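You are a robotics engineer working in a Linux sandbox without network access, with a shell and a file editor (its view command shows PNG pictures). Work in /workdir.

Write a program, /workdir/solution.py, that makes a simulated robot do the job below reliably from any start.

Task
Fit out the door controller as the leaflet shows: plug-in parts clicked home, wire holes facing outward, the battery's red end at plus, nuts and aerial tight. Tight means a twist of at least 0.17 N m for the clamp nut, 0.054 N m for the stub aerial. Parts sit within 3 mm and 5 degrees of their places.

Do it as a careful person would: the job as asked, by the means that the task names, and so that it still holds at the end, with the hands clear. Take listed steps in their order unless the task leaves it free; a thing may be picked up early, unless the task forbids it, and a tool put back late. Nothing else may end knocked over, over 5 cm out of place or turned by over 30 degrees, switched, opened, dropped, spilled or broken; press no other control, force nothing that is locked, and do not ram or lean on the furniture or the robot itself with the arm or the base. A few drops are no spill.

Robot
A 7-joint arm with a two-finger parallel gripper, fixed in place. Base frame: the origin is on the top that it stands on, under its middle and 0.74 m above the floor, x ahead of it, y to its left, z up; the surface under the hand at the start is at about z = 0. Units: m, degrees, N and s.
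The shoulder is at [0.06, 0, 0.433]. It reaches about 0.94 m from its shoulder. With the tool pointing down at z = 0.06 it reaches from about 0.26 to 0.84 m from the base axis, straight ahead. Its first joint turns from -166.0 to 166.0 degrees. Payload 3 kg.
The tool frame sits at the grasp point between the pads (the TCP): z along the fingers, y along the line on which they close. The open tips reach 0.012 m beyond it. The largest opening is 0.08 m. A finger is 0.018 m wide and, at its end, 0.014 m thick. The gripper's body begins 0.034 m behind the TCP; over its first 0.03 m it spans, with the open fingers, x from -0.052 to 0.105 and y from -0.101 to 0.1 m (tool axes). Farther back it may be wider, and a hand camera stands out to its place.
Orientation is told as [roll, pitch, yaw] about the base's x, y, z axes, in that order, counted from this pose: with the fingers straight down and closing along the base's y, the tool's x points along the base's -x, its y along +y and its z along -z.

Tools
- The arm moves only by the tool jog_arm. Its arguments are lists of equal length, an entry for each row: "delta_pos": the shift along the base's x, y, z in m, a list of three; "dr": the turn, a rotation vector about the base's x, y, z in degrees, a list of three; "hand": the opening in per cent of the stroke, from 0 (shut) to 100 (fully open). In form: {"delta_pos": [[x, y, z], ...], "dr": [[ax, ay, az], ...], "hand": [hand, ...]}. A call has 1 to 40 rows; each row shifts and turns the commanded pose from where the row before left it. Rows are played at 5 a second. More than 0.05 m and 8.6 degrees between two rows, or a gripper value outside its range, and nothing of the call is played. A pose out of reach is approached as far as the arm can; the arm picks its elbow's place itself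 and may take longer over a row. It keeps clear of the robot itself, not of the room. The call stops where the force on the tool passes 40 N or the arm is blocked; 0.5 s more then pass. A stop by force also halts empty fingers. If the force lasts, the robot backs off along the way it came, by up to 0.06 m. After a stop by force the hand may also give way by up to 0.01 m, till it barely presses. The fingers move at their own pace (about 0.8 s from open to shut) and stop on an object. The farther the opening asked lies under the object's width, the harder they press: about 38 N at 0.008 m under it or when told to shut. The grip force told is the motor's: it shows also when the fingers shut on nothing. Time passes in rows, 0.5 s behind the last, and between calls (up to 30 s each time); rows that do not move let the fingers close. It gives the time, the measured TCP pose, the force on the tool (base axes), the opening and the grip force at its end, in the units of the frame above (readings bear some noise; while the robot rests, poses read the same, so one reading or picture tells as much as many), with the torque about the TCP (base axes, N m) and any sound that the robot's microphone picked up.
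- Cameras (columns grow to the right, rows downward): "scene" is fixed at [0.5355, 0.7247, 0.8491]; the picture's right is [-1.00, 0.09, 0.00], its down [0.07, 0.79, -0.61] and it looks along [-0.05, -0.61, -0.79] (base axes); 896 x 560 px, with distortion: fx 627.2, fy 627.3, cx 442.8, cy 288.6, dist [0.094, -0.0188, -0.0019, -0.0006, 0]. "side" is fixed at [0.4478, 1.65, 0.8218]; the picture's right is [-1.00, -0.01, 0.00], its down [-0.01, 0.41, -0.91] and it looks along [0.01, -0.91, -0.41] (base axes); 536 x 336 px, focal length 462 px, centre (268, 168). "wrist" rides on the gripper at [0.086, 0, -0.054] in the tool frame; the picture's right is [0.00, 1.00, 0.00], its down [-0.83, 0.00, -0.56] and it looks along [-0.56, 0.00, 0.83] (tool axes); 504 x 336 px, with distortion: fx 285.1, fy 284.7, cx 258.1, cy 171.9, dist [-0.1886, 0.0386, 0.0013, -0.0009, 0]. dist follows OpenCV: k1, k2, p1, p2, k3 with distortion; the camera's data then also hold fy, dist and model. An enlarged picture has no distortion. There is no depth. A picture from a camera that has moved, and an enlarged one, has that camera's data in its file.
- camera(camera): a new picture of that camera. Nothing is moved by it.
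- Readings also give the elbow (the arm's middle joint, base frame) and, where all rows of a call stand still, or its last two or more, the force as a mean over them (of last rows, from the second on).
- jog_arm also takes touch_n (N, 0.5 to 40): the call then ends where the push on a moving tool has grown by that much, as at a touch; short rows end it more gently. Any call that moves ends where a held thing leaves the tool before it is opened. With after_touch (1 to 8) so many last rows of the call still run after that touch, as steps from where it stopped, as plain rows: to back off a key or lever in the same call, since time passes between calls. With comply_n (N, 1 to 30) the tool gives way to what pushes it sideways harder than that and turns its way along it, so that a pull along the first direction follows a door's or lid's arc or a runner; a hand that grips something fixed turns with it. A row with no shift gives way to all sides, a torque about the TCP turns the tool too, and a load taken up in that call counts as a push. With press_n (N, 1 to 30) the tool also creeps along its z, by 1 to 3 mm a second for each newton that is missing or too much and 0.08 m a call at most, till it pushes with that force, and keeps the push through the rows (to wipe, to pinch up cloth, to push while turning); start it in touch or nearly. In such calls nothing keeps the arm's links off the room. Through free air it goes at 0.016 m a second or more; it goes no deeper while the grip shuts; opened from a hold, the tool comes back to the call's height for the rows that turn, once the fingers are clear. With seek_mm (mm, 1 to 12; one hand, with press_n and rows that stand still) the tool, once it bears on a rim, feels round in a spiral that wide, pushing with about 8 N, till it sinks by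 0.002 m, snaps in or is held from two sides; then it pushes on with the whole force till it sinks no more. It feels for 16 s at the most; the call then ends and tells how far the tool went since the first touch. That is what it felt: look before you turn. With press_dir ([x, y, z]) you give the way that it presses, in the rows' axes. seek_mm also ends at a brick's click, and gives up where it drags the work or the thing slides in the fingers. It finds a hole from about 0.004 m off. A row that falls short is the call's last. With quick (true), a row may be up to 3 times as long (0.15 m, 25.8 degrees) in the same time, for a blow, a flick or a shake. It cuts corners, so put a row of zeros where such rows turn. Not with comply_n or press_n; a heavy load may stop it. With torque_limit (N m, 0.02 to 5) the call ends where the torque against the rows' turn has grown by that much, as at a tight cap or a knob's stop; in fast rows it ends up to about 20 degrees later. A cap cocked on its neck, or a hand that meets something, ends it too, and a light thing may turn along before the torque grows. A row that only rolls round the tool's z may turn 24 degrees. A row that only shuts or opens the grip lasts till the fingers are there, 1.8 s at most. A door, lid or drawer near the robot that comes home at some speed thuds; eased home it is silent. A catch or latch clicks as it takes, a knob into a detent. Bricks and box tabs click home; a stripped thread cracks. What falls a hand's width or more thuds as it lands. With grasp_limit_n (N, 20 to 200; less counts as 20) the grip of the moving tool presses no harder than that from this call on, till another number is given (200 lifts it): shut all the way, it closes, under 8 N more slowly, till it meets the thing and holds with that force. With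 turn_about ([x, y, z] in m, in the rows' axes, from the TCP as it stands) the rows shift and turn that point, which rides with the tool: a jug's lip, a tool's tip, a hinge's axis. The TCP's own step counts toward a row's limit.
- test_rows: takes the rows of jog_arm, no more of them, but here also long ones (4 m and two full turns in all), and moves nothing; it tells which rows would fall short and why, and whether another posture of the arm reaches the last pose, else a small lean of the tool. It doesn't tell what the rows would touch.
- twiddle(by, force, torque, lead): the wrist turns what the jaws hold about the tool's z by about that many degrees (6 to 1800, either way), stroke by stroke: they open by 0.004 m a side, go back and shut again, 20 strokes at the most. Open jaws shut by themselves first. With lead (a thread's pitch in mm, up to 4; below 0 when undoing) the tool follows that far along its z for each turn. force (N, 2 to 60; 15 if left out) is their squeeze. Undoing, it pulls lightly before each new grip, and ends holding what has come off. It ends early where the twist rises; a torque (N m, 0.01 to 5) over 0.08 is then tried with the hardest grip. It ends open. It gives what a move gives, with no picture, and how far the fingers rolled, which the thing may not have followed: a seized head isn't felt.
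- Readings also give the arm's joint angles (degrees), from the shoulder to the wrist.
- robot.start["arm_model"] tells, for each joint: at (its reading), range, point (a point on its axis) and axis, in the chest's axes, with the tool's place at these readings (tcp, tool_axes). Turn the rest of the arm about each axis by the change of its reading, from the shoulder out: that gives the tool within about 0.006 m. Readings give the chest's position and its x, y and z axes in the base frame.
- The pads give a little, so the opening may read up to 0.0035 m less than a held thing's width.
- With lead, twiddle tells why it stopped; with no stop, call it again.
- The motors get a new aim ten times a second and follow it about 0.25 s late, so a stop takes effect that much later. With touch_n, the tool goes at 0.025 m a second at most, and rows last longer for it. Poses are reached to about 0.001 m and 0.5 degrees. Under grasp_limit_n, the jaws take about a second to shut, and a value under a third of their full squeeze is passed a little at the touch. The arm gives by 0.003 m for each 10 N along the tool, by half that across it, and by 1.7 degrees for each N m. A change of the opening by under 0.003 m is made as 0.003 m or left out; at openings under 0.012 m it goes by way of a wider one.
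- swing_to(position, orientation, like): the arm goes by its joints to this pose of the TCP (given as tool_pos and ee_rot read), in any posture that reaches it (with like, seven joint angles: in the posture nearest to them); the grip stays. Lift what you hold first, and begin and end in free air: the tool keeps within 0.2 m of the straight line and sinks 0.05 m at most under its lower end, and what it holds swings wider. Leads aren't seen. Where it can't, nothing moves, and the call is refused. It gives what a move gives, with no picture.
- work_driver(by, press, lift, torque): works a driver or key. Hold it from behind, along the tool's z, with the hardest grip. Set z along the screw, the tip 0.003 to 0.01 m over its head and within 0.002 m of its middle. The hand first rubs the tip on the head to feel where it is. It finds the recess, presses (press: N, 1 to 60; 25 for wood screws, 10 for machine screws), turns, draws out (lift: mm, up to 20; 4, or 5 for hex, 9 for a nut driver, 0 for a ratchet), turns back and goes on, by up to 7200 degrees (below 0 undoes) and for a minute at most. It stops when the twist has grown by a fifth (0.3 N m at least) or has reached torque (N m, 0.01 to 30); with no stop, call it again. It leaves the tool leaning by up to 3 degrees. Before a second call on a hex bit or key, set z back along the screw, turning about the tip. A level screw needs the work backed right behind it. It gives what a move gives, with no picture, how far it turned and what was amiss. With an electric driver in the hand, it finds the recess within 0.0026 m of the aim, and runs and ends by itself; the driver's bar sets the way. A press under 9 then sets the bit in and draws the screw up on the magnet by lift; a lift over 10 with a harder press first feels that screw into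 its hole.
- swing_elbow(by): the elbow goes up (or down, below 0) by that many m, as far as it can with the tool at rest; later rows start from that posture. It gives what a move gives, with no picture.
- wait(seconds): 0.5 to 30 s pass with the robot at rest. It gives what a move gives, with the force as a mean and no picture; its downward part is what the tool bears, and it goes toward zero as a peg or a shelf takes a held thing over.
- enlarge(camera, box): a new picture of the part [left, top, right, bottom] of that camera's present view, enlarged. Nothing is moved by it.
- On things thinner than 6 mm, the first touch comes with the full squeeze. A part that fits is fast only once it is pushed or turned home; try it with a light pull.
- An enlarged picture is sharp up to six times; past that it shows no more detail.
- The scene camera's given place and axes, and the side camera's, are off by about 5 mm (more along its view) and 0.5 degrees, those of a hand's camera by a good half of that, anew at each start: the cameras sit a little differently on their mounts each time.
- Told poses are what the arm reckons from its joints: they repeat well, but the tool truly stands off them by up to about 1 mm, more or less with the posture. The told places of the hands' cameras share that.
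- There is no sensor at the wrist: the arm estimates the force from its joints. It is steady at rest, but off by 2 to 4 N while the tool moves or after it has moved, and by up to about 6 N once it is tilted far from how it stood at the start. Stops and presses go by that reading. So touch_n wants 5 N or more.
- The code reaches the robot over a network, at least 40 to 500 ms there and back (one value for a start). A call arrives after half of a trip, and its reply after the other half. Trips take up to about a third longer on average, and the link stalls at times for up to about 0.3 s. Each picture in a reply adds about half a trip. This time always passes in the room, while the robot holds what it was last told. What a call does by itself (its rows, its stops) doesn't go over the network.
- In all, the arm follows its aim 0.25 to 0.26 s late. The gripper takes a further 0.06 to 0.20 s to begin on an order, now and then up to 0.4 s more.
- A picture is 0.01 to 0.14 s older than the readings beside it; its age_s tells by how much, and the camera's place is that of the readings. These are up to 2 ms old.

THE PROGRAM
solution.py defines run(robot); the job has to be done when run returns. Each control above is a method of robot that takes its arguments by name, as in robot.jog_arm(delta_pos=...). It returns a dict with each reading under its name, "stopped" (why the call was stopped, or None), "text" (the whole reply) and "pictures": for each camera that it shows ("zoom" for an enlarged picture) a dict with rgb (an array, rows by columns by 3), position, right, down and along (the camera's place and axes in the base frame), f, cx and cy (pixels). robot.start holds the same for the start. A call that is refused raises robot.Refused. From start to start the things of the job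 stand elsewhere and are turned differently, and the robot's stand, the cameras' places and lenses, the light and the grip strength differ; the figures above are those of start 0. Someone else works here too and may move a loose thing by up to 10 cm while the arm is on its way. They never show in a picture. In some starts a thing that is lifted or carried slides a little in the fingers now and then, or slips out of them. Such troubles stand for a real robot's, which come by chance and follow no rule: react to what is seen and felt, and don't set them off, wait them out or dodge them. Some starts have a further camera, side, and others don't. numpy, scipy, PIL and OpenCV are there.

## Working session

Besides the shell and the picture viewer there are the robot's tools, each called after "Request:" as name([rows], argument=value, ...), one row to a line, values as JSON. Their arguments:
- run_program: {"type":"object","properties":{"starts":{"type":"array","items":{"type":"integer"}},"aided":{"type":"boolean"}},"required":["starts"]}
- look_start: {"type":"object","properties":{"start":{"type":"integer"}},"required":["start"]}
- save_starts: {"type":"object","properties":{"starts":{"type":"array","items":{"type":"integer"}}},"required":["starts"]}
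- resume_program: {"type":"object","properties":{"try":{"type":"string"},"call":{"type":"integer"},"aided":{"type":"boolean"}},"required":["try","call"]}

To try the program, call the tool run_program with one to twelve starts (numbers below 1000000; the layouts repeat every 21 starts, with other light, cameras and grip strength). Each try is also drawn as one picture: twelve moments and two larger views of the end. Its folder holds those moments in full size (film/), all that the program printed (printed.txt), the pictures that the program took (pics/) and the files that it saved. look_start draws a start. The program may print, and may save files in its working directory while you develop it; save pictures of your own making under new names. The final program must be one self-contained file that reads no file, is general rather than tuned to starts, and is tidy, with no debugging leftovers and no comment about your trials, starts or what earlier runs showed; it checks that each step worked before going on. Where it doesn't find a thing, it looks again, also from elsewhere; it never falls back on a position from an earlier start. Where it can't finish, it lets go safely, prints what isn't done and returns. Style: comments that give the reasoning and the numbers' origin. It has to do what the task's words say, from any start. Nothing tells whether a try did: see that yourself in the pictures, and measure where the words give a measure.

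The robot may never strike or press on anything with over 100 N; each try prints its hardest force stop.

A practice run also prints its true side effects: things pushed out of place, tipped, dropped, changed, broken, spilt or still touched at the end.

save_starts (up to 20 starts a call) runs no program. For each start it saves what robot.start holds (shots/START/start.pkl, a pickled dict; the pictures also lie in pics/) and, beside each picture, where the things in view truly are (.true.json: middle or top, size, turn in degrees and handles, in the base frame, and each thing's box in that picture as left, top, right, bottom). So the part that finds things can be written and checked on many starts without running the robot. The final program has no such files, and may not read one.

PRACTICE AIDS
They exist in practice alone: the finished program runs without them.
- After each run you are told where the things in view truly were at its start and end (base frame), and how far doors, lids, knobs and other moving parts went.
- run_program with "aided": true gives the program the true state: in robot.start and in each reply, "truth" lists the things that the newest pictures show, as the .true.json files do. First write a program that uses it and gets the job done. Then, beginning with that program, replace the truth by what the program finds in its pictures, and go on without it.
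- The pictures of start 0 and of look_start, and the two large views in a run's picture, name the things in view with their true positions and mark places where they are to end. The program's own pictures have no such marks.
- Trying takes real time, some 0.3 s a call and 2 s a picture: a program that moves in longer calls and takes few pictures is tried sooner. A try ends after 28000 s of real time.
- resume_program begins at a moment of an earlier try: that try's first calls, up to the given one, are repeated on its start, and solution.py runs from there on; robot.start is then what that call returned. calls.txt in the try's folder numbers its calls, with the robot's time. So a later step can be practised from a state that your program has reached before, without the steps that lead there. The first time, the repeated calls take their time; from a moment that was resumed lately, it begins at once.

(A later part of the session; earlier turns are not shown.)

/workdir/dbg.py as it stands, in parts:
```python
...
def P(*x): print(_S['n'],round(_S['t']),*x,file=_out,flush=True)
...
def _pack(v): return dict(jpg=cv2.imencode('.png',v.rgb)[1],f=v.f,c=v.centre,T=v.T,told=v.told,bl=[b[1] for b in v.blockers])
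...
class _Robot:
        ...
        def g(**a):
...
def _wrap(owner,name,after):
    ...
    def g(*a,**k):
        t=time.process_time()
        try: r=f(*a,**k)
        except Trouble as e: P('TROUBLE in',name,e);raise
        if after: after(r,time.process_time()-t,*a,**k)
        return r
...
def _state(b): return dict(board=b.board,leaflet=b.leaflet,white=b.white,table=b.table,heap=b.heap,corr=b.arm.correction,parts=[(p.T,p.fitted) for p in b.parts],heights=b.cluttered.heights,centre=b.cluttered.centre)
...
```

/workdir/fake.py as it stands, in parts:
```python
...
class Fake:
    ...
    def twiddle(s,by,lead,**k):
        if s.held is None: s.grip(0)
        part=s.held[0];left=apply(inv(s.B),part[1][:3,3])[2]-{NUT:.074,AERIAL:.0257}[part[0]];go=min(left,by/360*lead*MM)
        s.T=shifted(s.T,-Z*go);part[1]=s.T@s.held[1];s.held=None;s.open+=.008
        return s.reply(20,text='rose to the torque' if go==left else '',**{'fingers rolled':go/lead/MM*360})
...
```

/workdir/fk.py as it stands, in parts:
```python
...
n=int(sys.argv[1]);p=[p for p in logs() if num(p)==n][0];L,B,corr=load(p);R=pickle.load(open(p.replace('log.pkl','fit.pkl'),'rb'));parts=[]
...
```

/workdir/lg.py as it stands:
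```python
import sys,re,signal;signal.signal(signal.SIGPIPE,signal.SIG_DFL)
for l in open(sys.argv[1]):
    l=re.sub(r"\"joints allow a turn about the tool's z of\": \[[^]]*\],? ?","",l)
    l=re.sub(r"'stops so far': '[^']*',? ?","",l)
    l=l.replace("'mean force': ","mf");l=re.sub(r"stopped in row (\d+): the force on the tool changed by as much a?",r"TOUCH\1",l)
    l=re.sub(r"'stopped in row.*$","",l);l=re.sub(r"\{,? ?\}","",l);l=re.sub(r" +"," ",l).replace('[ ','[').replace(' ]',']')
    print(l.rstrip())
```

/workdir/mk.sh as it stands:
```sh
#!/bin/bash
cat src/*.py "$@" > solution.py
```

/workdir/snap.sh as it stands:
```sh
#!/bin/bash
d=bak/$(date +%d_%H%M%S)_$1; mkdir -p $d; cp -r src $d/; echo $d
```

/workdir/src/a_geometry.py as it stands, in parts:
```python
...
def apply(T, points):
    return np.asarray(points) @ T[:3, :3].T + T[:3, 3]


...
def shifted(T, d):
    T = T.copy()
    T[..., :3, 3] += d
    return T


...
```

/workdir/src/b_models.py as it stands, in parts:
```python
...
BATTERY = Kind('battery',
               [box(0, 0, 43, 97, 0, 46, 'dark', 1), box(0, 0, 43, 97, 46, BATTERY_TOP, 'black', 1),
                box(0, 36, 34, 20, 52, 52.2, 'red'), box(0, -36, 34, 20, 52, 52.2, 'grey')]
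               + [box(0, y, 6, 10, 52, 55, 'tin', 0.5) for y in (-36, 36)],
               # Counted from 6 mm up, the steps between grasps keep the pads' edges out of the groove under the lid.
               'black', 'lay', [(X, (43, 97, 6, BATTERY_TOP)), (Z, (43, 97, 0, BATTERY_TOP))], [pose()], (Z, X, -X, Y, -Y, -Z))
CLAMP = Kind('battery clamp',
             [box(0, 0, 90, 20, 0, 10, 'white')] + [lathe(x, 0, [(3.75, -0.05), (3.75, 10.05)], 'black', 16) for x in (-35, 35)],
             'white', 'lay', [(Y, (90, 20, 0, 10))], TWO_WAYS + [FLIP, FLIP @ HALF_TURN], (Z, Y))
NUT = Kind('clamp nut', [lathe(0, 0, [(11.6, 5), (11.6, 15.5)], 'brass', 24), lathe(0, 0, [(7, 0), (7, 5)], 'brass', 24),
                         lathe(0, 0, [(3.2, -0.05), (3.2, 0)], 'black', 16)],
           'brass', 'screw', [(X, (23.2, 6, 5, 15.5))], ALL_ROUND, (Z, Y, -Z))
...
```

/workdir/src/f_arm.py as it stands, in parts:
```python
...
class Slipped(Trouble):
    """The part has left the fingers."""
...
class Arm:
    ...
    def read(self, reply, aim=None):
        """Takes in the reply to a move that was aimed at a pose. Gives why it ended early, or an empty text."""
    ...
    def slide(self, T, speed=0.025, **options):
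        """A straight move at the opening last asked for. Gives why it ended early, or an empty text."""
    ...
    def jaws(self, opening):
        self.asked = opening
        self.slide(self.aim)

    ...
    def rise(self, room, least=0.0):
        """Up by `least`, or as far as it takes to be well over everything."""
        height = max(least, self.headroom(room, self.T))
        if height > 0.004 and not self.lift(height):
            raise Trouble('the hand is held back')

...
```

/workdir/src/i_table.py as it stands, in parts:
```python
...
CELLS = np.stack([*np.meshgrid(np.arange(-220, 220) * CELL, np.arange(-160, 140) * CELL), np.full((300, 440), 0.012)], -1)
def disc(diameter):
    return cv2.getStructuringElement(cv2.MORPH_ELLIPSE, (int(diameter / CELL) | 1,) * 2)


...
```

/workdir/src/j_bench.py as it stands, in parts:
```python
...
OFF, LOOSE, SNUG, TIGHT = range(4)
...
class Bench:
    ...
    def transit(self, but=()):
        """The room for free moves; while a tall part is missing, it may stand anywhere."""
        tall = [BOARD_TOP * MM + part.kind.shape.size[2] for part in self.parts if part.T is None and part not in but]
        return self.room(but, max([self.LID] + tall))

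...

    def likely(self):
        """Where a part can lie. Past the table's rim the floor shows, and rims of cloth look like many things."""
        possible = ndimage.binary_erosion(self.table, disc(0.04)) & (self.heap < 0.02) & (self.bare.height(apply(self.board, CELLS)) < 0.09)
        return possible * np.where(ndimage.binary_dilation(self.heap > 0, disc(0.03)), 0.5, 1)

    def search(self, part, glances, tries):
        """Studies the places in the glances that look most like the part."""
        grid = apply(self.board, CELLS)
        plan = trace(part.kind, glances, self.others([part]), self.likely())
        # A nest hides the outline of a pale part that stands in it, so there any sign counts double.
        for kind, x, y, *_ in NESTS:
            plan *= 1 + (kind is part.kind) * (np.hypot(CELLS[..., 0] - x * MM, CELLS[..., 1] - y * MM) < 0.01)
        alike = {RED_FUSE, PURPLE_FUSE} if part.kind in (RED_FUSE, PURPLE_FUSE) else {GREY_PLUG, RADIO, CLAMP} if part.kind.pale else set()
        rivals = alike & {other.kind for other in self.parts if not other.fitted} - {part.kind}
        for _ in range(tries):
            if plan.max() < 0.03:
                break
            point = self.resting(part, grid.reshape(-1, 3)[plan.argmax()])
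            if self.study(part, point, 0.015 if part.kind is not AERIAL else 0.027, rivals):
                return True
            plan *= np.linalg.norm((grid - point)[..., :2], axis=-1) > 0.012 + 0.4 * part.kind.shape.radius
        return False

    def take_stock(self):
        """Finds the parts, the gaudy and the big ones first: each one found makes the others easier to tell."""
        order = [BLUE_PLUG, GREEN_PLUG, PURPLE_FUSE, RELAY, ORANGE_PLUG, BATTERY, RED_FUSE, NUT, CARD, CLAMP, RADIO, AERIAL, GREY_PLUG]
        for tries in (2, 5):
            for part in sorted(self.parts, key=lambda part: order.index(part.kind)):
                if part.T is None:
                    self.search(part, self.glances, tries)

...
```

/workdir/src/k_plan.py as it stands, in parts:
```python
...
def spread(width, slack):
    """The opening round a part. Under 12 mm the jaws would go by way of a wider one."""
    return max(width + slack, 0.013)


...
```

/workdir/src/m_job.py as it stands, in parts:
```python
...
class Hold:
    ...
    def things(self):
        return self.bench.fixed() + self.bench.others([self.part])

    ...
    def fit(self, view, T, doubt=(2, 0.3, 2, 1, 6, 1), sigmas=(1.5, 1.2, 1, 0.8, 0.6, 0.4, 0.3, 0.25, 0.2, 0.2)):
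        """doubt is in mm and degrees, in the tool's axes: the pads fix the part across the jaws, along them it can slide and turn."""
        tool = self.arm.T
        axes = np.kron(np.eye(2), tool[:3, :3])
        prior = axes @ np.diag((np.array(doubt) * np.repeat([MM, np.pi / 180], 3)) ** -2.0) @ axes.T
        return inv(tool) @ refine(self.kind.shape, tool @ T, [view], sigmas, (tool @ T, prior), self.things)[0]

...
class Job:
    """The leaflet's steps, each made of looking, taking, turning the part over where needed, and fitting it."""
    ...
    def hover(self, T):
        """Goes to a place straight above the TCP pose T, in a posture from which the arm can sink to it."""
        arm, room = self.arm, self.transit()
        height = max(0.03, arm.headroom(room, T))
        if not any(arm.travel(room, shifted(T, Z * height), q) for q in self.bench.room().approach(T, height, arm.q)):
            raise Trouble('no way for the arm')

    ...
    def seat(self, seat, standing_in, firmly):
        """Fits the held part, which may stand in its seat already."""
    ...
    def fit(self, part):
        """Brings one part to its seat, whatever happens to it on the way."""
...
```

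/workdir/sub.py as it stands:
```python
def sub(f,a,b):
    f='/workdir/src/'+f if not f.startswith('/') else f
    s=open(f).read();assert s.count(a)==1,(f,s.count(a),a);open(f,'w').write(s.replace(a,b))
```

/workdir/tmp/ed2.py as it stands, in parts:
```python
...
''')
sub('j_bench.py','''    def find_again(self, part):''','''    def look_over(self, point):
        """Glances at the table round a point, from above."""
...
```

View /workdir/v/m1.png

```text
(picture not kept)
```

```bash
cd /workdir && for n in 63 44; do echo == $n; python3 lg.py runs/024_start$n/out.txt | grep -v " fit d" | awk '/FITTED radio/{f=1} /FITTED speech/{f=0} f{print}' | cut -c1-170; done
```

```text
== 63
678 965 FITTED radio module cpu 216 real 2669
678 965 PLAN speech card up [0. 0. 1.] width 5.2 13 at [0. 0. 24.7] lean 0 (0, 'SEAT') 2.2
680 974 jog {'touch_n': 15} [0. 0. 4.] z 75.3 F [0.3, -0.3, -0.1] o 13.0
683 978 look_again d167 [-0.4 0.6 0. -0.3 -0.4 2.8]
683 978 as_seen d168 [0.3 1.2 -1. 0.3 0.1 0.2]
683 978 shares 0.53
685 981 jog {'touch_n': 7} [0. 0. -42.9] z 32.6 F [-0.3, 0.4, 1.4] o 13.0
686 981 look_again d169 [0.1 -0. 0.1 -0.2 -0.3 0.]
686 981 as_seen d170 [-0.9 1.1 -1. 0.5 0.2 -0.]
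686 981 shares 0.46
689 984 jog {'touch_n': 15} [0. 0. 45.] z 33.4 F [0.8, 0.5, 0.3] o 4.7 TOUCH3
690 985 jog {'touch_n': 15} [0. 0. 44.3] z 33.6 F [-0.5, -0.8, 0.2] o 4.3 TOUCH3
690 985 TROUBLE in line_up the hand is held back
690 985 TROUBLE in seat the hand is held back
691 986 jog {'touch_n': 6} [0. 0. -33.6] z 33.3 F [0.3, 0.4, -0.3] o 4.3 TOUCH2
692 987 jog {'touch_n': 6} [0. 0. -33.3] z 33.1 F [0.0, -2.1, 0.1] o 4.3 TOUCH2
695 991 jog {'touch_n': 15} [0. 0. 33.] z 67.1 F [-0.2, 0.3, -1.2] o 12.6
695 991 RECOVERED from the hand is held back
696 994 jog {'touch_n': 15} [0. 0. 58.9] z 125.8 F [-0.7, 0.8, -1.1] o 12.6
698 996 match_board 0.62
698 996 settled d173 [-0.3 0.8 -0.6 0.1 -0.1 0.2]
698 996 agree 0.41
698 996 settled d174 [-0.3 -1.4 -0.6 0.1 -0.1 -0.3]
698 996 agree 0.4
698 996 CHECK_BOARD [0. 0. 0. 0. 0. 0.] 1.6
708 1006 interpret d175 speech card 2 score 311 lead 514 [0.55 0.4] [649.8 115.7 23.8] up [0. -0. 1.] 1.8
708 1006 find_again speech card True
708 1006 PLAN speech card up [0. -0. 1.] width 5.2 13 at [0. 0. 24.7] lean 0 (0, 'SEAT') 1.6
713 1018 look_again d176 [0.3 -0.2 0.1 -0.1 -0.2 0.5]
713 1018 as_seen d177 [0.9 0.9 -0.7 0.4 0.1 0.1]
713 1018 shares 0.55
715 1021 jog {'touch_n': 7} [0. 0. -42.8] z 31.9 F [-0.9, 0.5, 1.4] o 13.7
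716 1021 look_again d178 [0.3 -0.2 0.2 -0.4 -0.6 0.6]
716 1021 as_seen d179 [0.5 0.6 -1.5 0.6 -0. 0.1]
716 1021 shares 0.41
719 1025 jog {'touch_n': 15} [0. 0. 44.5] z 76.5 F [-0.5, 0.2, -0.1] o 4.3
719 1025 low_route 1 0.0
721 1027 CHECK True [0.51 0.54 0.49 0.51 0.53 0.49 0.52 0.46 0.5 0.52]
723 1029 jog {'touch_n': 8} [0. 0. -17.9] z 59.4 F [-0.2, -0.4, 0.1] o 4.3
724 1029 CHECK True [0.54 0.56 0.52 0.53 0.56 0.51 0.55 0.47 0.51 0.48]
726 1029 as_seen d200 [0.2 1.4 -0. 0.3 0.3 0.1]
726 1029 LINEUP shift [0.2 1.4 -0.]
727 1032 jog {'touch_n': 10} [0.3 1.3 0.] z 59.8 F [0.6, -0.1, 0.5] o 4.3
728 1035 jog {'touch_n': 14} [0. 0. -20.9] z 43.7 F [-1.0, -0.5, 1.0] o 4.3 TOUCH14 {'heard': 'snap'}
728 1035 PUSH 14 left -0.6 clicked True
728 1035 ENTERED at [0. 0. 0.] off [0.5 -0.3 -0.6]
730 1038 jog {'touch_n': 15} [0. 0. 34.4] z 78.3 F [1.0, 0.0, -0.2] o 13.7
== 44
639 979 FITTED radio module cpu 217 real 2542
639 979 PLAN speech card up [0. -0. 1.] width 5.2 13 at [0. 0. 24.7] lean 0 (0, 'SEAT') 2.1
643 991 look_again d142 [0.2 0.2 0. 0.1 -0. 2.8]
643 991 as_seen d143 [0.5 -0.3 -0.6 0.2 -0.2 0.2]
643 991 shares 0.55
645 994 jog {'touch_n': 7} [0. 0. -42.9] z 32.9 F [0.7, 1.6, 0.8] o 12.9
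646 994 look_again d144 [-0.5 -0.3 0.1 -0.6 -0.2 0.5]
646 994 as_seen d145 [-0. 0.3 -1.2 0.3 -0.4 0.]
646 994 shares 0.41
649 998 jog {'touch_n': 15} [0. 0. 44.5] z 34.9 F [-0.1, 0.9, 1.4] o 4.5 TOUCH3
650 999 jog {'touch_n': 15} [0. 0. 42.2] z 35.7 F [0.8, 0.7, 0.8] o 4.5 TOUCH3
650 999 TROUBLE in line_up the hand is held back
650 999 TROUBLE in seat the hand is held back
651 1000 jog {'touch_n': 6} [0. 0. -35.7] z 35.3 F [2.1, -1.1, -1.8] o 4.5 TOUCH2
652 1001 jog {'touch_n': 6} [0. 0. -35.3] z 34.8 F [1.5, -1.8, -1.2] o 4.5 TOUCH2
655 1005 jog {'touch_n': 15} [0. 0. 33.4] z 69.6 F [1.5, 1.1, 0.3] o 12.6
655 1005 RECOVERED from the hand is held back
656 1009 jog {'touch_n': 15} [0. 0. 56.5] z 125.2 F [0.5, 2.5, 0.4] o 12.6
658 1011 match_board 0.68
658 1011 settled d148 [0.2 1. -0.7 -0. -0. 0.1]
658 1011 agree 0.37
658 1011 settled d149 [-1.2 -0.5 -0.6 0. -0. 0.6]
658 1011 agree 0.36
658 1011 CHECK_BOARD [0. 0. 0. 0. 0. 0.] 1.4
668 1022 interpret d150 speech card 2 score 131 lead 154 [0.5 0.18] [540.3 -379.7 23.8] up [-0.04 0.14 0.99] 1.3
671 1029 interpret d151 speech card 3 score 227 lead 454 [0.48 0.21] [540.9 -381.5 23.8] up [0. 0. 1.] 2.0
673 1033 interpret d152 speech card 4 score 315 lead 538 [0.51 0.19] [540.9 -381.5 23.8] up [0. -0. 1.] 3.0
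673 1033 find_again speech card True
673 1033 PLAN speech card up [0. -0. 1.] width 5.2 13 at [0. 0. 24.7] lean 0 (0, 'SEAT') 2.3
676 1048 look_again d153 [-0. 0.4 0. -0. 0. -0.8]
676 1048 as_seen d154 [0.9 0.2 -1. 0.3 -0.2 -0.]
676 1048 shares 0.57
678 1052 jog {'touch_n': 7} [0. 0. -42.7] z 33.2 F [-0.3, 1.4, 0.3] o 12.9
679 1052 look_again d155 [-0.2 -0.1 0. -0.3 -0. -0.8]
679 1052 as_seen d156 [-0. 0.1 -1.5 0.4 -0.5 0.]
679 1052 shares 0.43
682 1056 jog {'touch_n': 15} [0. 0. 44.7] z 78.2 F [-0.3, 2.1, 0.8] o 4.5
682 1056 low_route 1 0.0
684 1058 CHECK True [0.5 0.53 0.46 0.49 0.52 0.51 0.47 0.44 0.51 0.43]
686 1061 jog {'touch_n': 8} [0. 0. -17.2] z 61.5 F [1.1, 1.2, -0.1] o 4.5
687 1061 CHECK True [0.54 0.54 0.46 0.49 0.55 0.47 0.49 0.47 0.49 0.44]
689 1061 as_seen d177 [-0.1 0.5 -0. 0.5 -0.2 0.]
689 1061 LINEUP shift [-0. 0.5 -0.]
690 1064 jog {'touch_n': 10} [-0.1 0.3 0.] z 61.5 F [1.1, 1.2, -0.2] o 4.5
691 1067 jog {'touch_n': 14} [0. 0. -20.9] z 44.9 F [-0.4, 1.0, 1.9] o 4.5 TOUCH14 {'heard': 'snap'}
691 1067 PUSH 14 left -0.3 clicked True
691 1067 ENTERED at [0. 0. 0.] off [0.3 0.1 -0.3]
693 1071 jog {'touch_n': 15} [0. 0. 32.8] z 77.8 F [-0.9, 1.3, 0.1] o 12.6
```

```bash
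cd /workdir && python3 - <<'E'
import glob,re
for d in sorted(glob.glob('runs/0[12][4684]_start*')):
    try: L=open(d+'/out.txt').read().split('\n')
    except: continue
    kind='';lift=0
    for i,l in enumerate(L):
        w=l.split()
        if len(w)>3 and w[2]=='PLAN' and w[3]!='none': kind=' '.join(w[3:w.index('up')]);mode='SEAT' if 'SEAT' in l else 'stage'
        if 'low_route' in l: lift=int(w[1]);n0=int(w[0]);legs=w[3]
        if 'left the tool' in l:
            nxt=next((x for x in L[i:] if 'FITTED' in x or 'FAILED' in x or 'LEFT' in x),'? ? ?').split()
            print(d[5:],kind,mode,w[2],'dt',int(w[1])-lift,'call',int(w[0])-n0,'of',legs,'z',re.search(r' z (\S+)',l).group(1),'->',nxt[2],int(nxt[1])-int(w[1]) if nxt[1]!='?' else '')
E
```

```text
014_start1 grey plug stage swi dt 4 call 2 of 8 z 121.8 -> FITTED 168
014_start1 grey plug SEAT swi dt 4 call 2 of 4 z 86.2 -> FITTED 55
014_start1 clamp nut SEAT swi dt 3 call 2 of 4 z 106.7 -> FAILED 639
014_start15 red fuse stage swi dt 3 call 2 of 2 z 69.0 -> FITTED 56
014_start15 blue plug stage jog dt 40 call 26 of 4 z 49.6 -> FITTED 157
014_start15 clamp nut SEAT swi dt 3 call 1 of 5 z 88.7 -> FAILED 1268
014_start17 grey plug stage jog dt 99 call 66 of None z 61.1 -> FITTED 60
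014_start17 clamp nut stage jog dt 46 call 28 of 1 z 42.0 -> FAILED 456
014_start17 clamp nut stage jog dt 2 call 2 of 1 z 68.3 -> FAILED 412
014_start18 green plug SEAT swi dt 4 call 2 of 8 z 117.9 -> FITTED 162
014_start18 relay SEAT swi dt 9 call 6 of 9 z 121.7 -> FITTED 92
016_start21 blue plug stage swi dt 14 call 10 of 10 z 98.3 -> FITTED 54
016_start21 battery SEAT swi dt 2 call 1 of None z 170.4 -> FAILED 198
016_start24 grey plug stage swi dt 1 call 1 of 7 z 93.7 -> FITTED 149
016_start25 purple fuse SEAT swi dt 3 call 3 of 6 z 121.6 -> FITTED 79
016_start30 blue plug SEAT swi dt 14 call 9 of None z 219.8 -> FITTED 134
016_start30 green plug stage swi dt 4 call 3 of 4 z 82.0 -> FITTED 123
016_start30 clamp nut SEAT jog dt 164 call 33 of 5 z 53.0 -> LEFT 245
016_start31 orange plug SEAT swi dt 6 call 3 of 3 z 83.3 -> FITTED 169
018_start26 battery SEAT jog dt 45 call 29 of 6 z 93.1 -> FITTED 59
018_start33 red fuse stage swi dt 7 call 5 of 5 z 112.5 -> FITTED 57
018_start34 clamp nut SEAT swi dt 5 call 3 of 5 z 126.7 -> LEFT 305
018_start42 blue plug SEAT swi dt 4 call 2 of 7 z 108.1 -> FITTED 134
018_start42 relay SEAT swi dt 5 call 2 of 3 z 105.8 -> FITTED 181
018_start42 relay SEAT swi dt 2 call 1 of 4 z 97.8 -> FITTED 101
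018_start42 clamp nut SEAT swi dt 2 call 1 of 2 z 147.1 -> FAILED 200
024_start136 battery clamp stage jog dt 46 call 24 of None z 69.0 -> FITTED 138
024_start38 grey plug SEAT swi dt 7 call 4 of 4 z 75.6 -> FAILED 210
024_start38 battery SEAT jog dt 36 call 22 of 1 z 79.1 -> FITTED 62
024_start39 orange plug stage jog dt 8 call 6 of 3 z 28.3 -> FITTED 99
024_start39 battery SEAT jog dt 38 call 25 of 4 z 87.1 -> FITTED 62
024_start63 blue plug stage jog dt 34 call 24 of 3 z 67.8 -> FITTED 94
024_start63 radio module SEAT swi dt 11 call 8 of 8 z 74.5 -> FITTED 59
```

```bash
cd /workdir && grep -h "stock missing" runs/024_start*/out.txt; free -m; python3 - <<'E'
from sub import sub
sub('j_bench.py','''    def likely(self):
        """Where a part can lie. Past the table's rim the floor shows, and rims of cloth look like many things."""
        possible = ndimage.binary_erosion(self.table, disc(0.04)) & (self.heap < 0.02) & (self.bare.height(apply(self.board, CELLS)) < 0.09)
        return possible * np.where(ndimage.binary_dilation(self.heap > 0, disc(0.03)), 0.5, 1)
''','''    def likely(self, part):
        """Where a part can lie. Past the table's rim the floor shows, and rims of cloth look like many things."""
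        height = self.bare.height(apply(self.board, CELLS))
        possible = ndimage.binary_erosion(self.table, disc(0.04)) & (self.heap < 0.02) & (height < 0.09)
        # Glare on the circuit board looks like pale paint, and a part that has not been handled is hardly there.
        doubt = np.where((height > 0.019) & (part.last is None), 0.2, 1)
        return possible * doubt * np.where(ndimage.binary_dilation(self.heap > 0, disc(0.03)), 0.5, 1)
''')
sub('j_bench.py','self.likely())','self.likely(part))')
E
cat >> dbg.py <<'E'
def _a(r,dt,b,point):
    _S['img']+=1;n=f"d{_S['img']:03d}_lookover";pickle.dump(dict(views=[_pack(g.view) for g in r],point=point),open(n+'.pkl','wb'));P('  look_over',n[:4],point*1e3)
_wrap(Bench,'look_over',_a)
_ch=Job.choose
def _choose(j,p,shunned,stops):
    import zlib;S=_state(j.bench);S.update(index=j.bench.parts.index(p),shunned=list(shunned),stops=stops);t=time.process_time()
    def keep(tag): open(f"{tag}{_S['n']}.pkz",'wb').write(zlib.compress(pickle.dumps(S),1))
    try: r=_ch(j,p,shunned,stops)
    except Trouble as e: keep('stuck');P('STUCK',round(time.process_time()-t));raise
    if r[0] is not p or isinstance(r[1],Drag) or r[1].goal is None: keep('tight')
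    return r
Job.choose=_choose
E
cat > x_drop.py <<'E'

_S['cap']=3300;_lu=Job.line_up
def _line(j,seat):
    p,arm=j.hold.part,j.arm;key=('drops',id(p));rng=_S.setdefault('rng',np.random.default_rng(int(abs(arm.robot.start['tool_pos'][0])*1e4)))
    if _S.setdefault(key,0)<(2 if p is j.bench.parts[13] else 1):
        _S[key]+=1;arm.rise(j.transit(),.02);off=rng.normal(size=3)*[1,1,0]*rng.choice([.003,.02,.04])
        try: j.hover(shifted(seat@j.hold.grasp,off))
        except Trouble: j.hover(seat@j.hold.grasp)
        arm.load=np.zeros((0,3));arm.jaws(max(arm.opening+.005,.013));arm.slide(shifted(arm.aim,np.r_[rng.normal(size=2)*.01,.02]),.1);arm.jaws(0)
        P('DROP',p.kind.name,(off*1e3).round());raise Slipped('dropped')
    return _lu(j,seat)
Job.line_up=_line
def _screw(j,seat):
    arm,h=j.arm,j.hold;arm.load=np.zeros((0,3));arm.asked=spread(h.width,.012)
    arm.read(arm.robot.twiddle(by=360,force=20,torque=.05,lead=j.THREADS[h.kind][1]));h.part.screwed=TIGHT;h.part.fitted=True
Job.screw=_screw
def _w(j):
    j.bench.take_stock()
    try:
        for p in j.bench.parts:
            if all(o.fitted for o in j.bench.parts if o.kind is {CLAMP:BATTERY,NUT:CLAMP}.get(p.kind)): j.fit(p)
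    except Exception: P(__import__('traceback').format_exc());raise
Job.work=_w
print=lambda *a,**k:__import__('builtins').print(*a,**k) if k or 'done' in a[0] or 'fitted' in a[0] or 'Stopped' in a[0] else None
E
cat fk.py | head -30; sed -n 1,200p fake.py | grep -n "def \|slip\|left the"
```

```text
217 379 stock missing ['red fuse'] 79 MB 294
159 330 stock missing [] 65 MB 290
199 297 stock missing [] 76 MB 302
162 264 stock missing [] 72 MB 293
196 304 stock missing [] 69 MB 293
184 275 stock missing [] 83 MB 286
170 248 stock missing [] 59 MB 291
170 249 stock missing [] 64 MB 292
178 260 stock missing [] 66 MB 296
176 296 stock missing [] 70 MB 338
               total        used        free      shared  buff/cache   available
Mem:            3984         436        3314          13         529        3548
Swap:              0           0           0
"run solution.py on the fake robot: fk.py start"
from ds import *
from fake import Fake
import sys,runpy
n=int(sys.argv[1]);p=[p for p in logs() if num(p)==n][0];L,B,corr=load(p);R=pickle.load(open(p.replace('log.pkl','fit.pkl'),'rb'));parts=[]
for t,T in zip(L['parts'],R):
    k=KINDS[t['name']];T=T.copy();T[:3,3]+=np.array(t['centre'])-apply(T,k.shape.middle);parts.append((k,grounded(k.shape,T,max(t['foot_top_z'][0],0) if t['tilt']%90==0 else apply(T,k.shape.corners)[:,2].min())))
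f=Fake(n,parts);d=f'tmp/fk{n}';os.system(f'rm -rf {d};mkdir -p {d}');os.chdir(d)
runpy.run_path('/workdir/solution.py')['run'](f);print(f.calls,f.pics,round(f.t),f.hits)
4:def render(f,c,T,items,size=(504,332),ss=1):
22:    def __init__(s,n,parts=(),leaf=None):
28:    def reply(s,dt=0,**k):
32:    def ik(s,T,like):
35:    def swing_to(s,position,orientation,like):
39:    def wait(s,seconds): return s.reply(seconds,**{'mean force':[0,0,0]})
40:    def test_rows(s,**k): return s.reply()
41:    def floor(s,T):
50:    def jog_arm(s,delta_pos,dr,hand,**k):
62:    def grip(s,o):
76:    def twiddle(s,by,lead,**k):
81:    def enlarge(s,camera,box):
```

```bash
cd /workdir && export OMP_NUM_THREADS=1 OPENBLAS_NUM_THREADS=1; ./snap.sh drop1; ./mk.sh dbg.py x_drop.py; (timeout 330 python3 fk.py 1 2>&1 | tail -5) & (timeout 330 python3 fk.py 12 2>&1 | tail -5); wait; for n in 1 12; do python3 lg.py tmp/fk$n/out.txt | grep -E "stock|DROP|FITTED|FAILED|find_again|look_over|Error|Trace|TROUBLE|STUCK" | head -30 | cut -c1-150; grep -c interpret tmp/fk$n/out.txt; done
```

```text
bak/30_095445_drop1
182 185 stock missing [] 91 MB 334
225 240 DROP red fuse [15. 3. 0.]
225 240 TROUBLE in seat dropped
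239 252 look_over d051 [438.38 -54.56 26.5]
348 332 find_again red fuse False
348 332 FAILED red fuse cpu 197 real 201
392 401 DROP purple fuse [3. -1. -0.]
392 401 TROUBLE in seat dropped
407 414 look_over d068 [452.51 -31.45 26.5]
533 510 find_again purple fuse False
533 510 FAILED purple fuse cpu 272 real 279
607 611 DROP grey plug [0. -12. 0.]
607 611 TROUBLE in seat dropped
622 625 look_over d098 [413.52 -112.85 25.8]
63
172 179 stock missing [] 67 MB 326
217 242 DROP red fuse [7. -52. 0.]
217 242 TROUBLE in seat dropped
227 250 look_over d042 [417.49 68.52 23.]
347 338 find_again red fuse False
347 338 FAILED red fuse cpu 178 real 183
389 394 DROP purple fuse [-54. 68. -0.]
389 394 TROUBLE in seat dropped
400 403 look_over d059 [428.81 196.58 20.65]
404 408 find_again purple fuse True
431 441 FITTED purple fuse cpu 212 real 219
447 461 DROP grey plug [-6. 20. -0.]
447 461 TROUBLE in seat dropped
462 473 look_over d076 [399.84 181.6 25.6]
603 588 find_again grey plug False
603 588 FAILED grey plug cpu 314 real 325
57
```

```bash
cd /workdir; ./mk.sh dbg.py x_drop.py; tail -2 solution.py
```

```text
Job.work=_w
print=lambda *a,**k:__import__('builtins').print(*a,**k) if k or 'done' in a[0] or 'fitted' in a[0] or 'Stopped' in a[0] else None
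```

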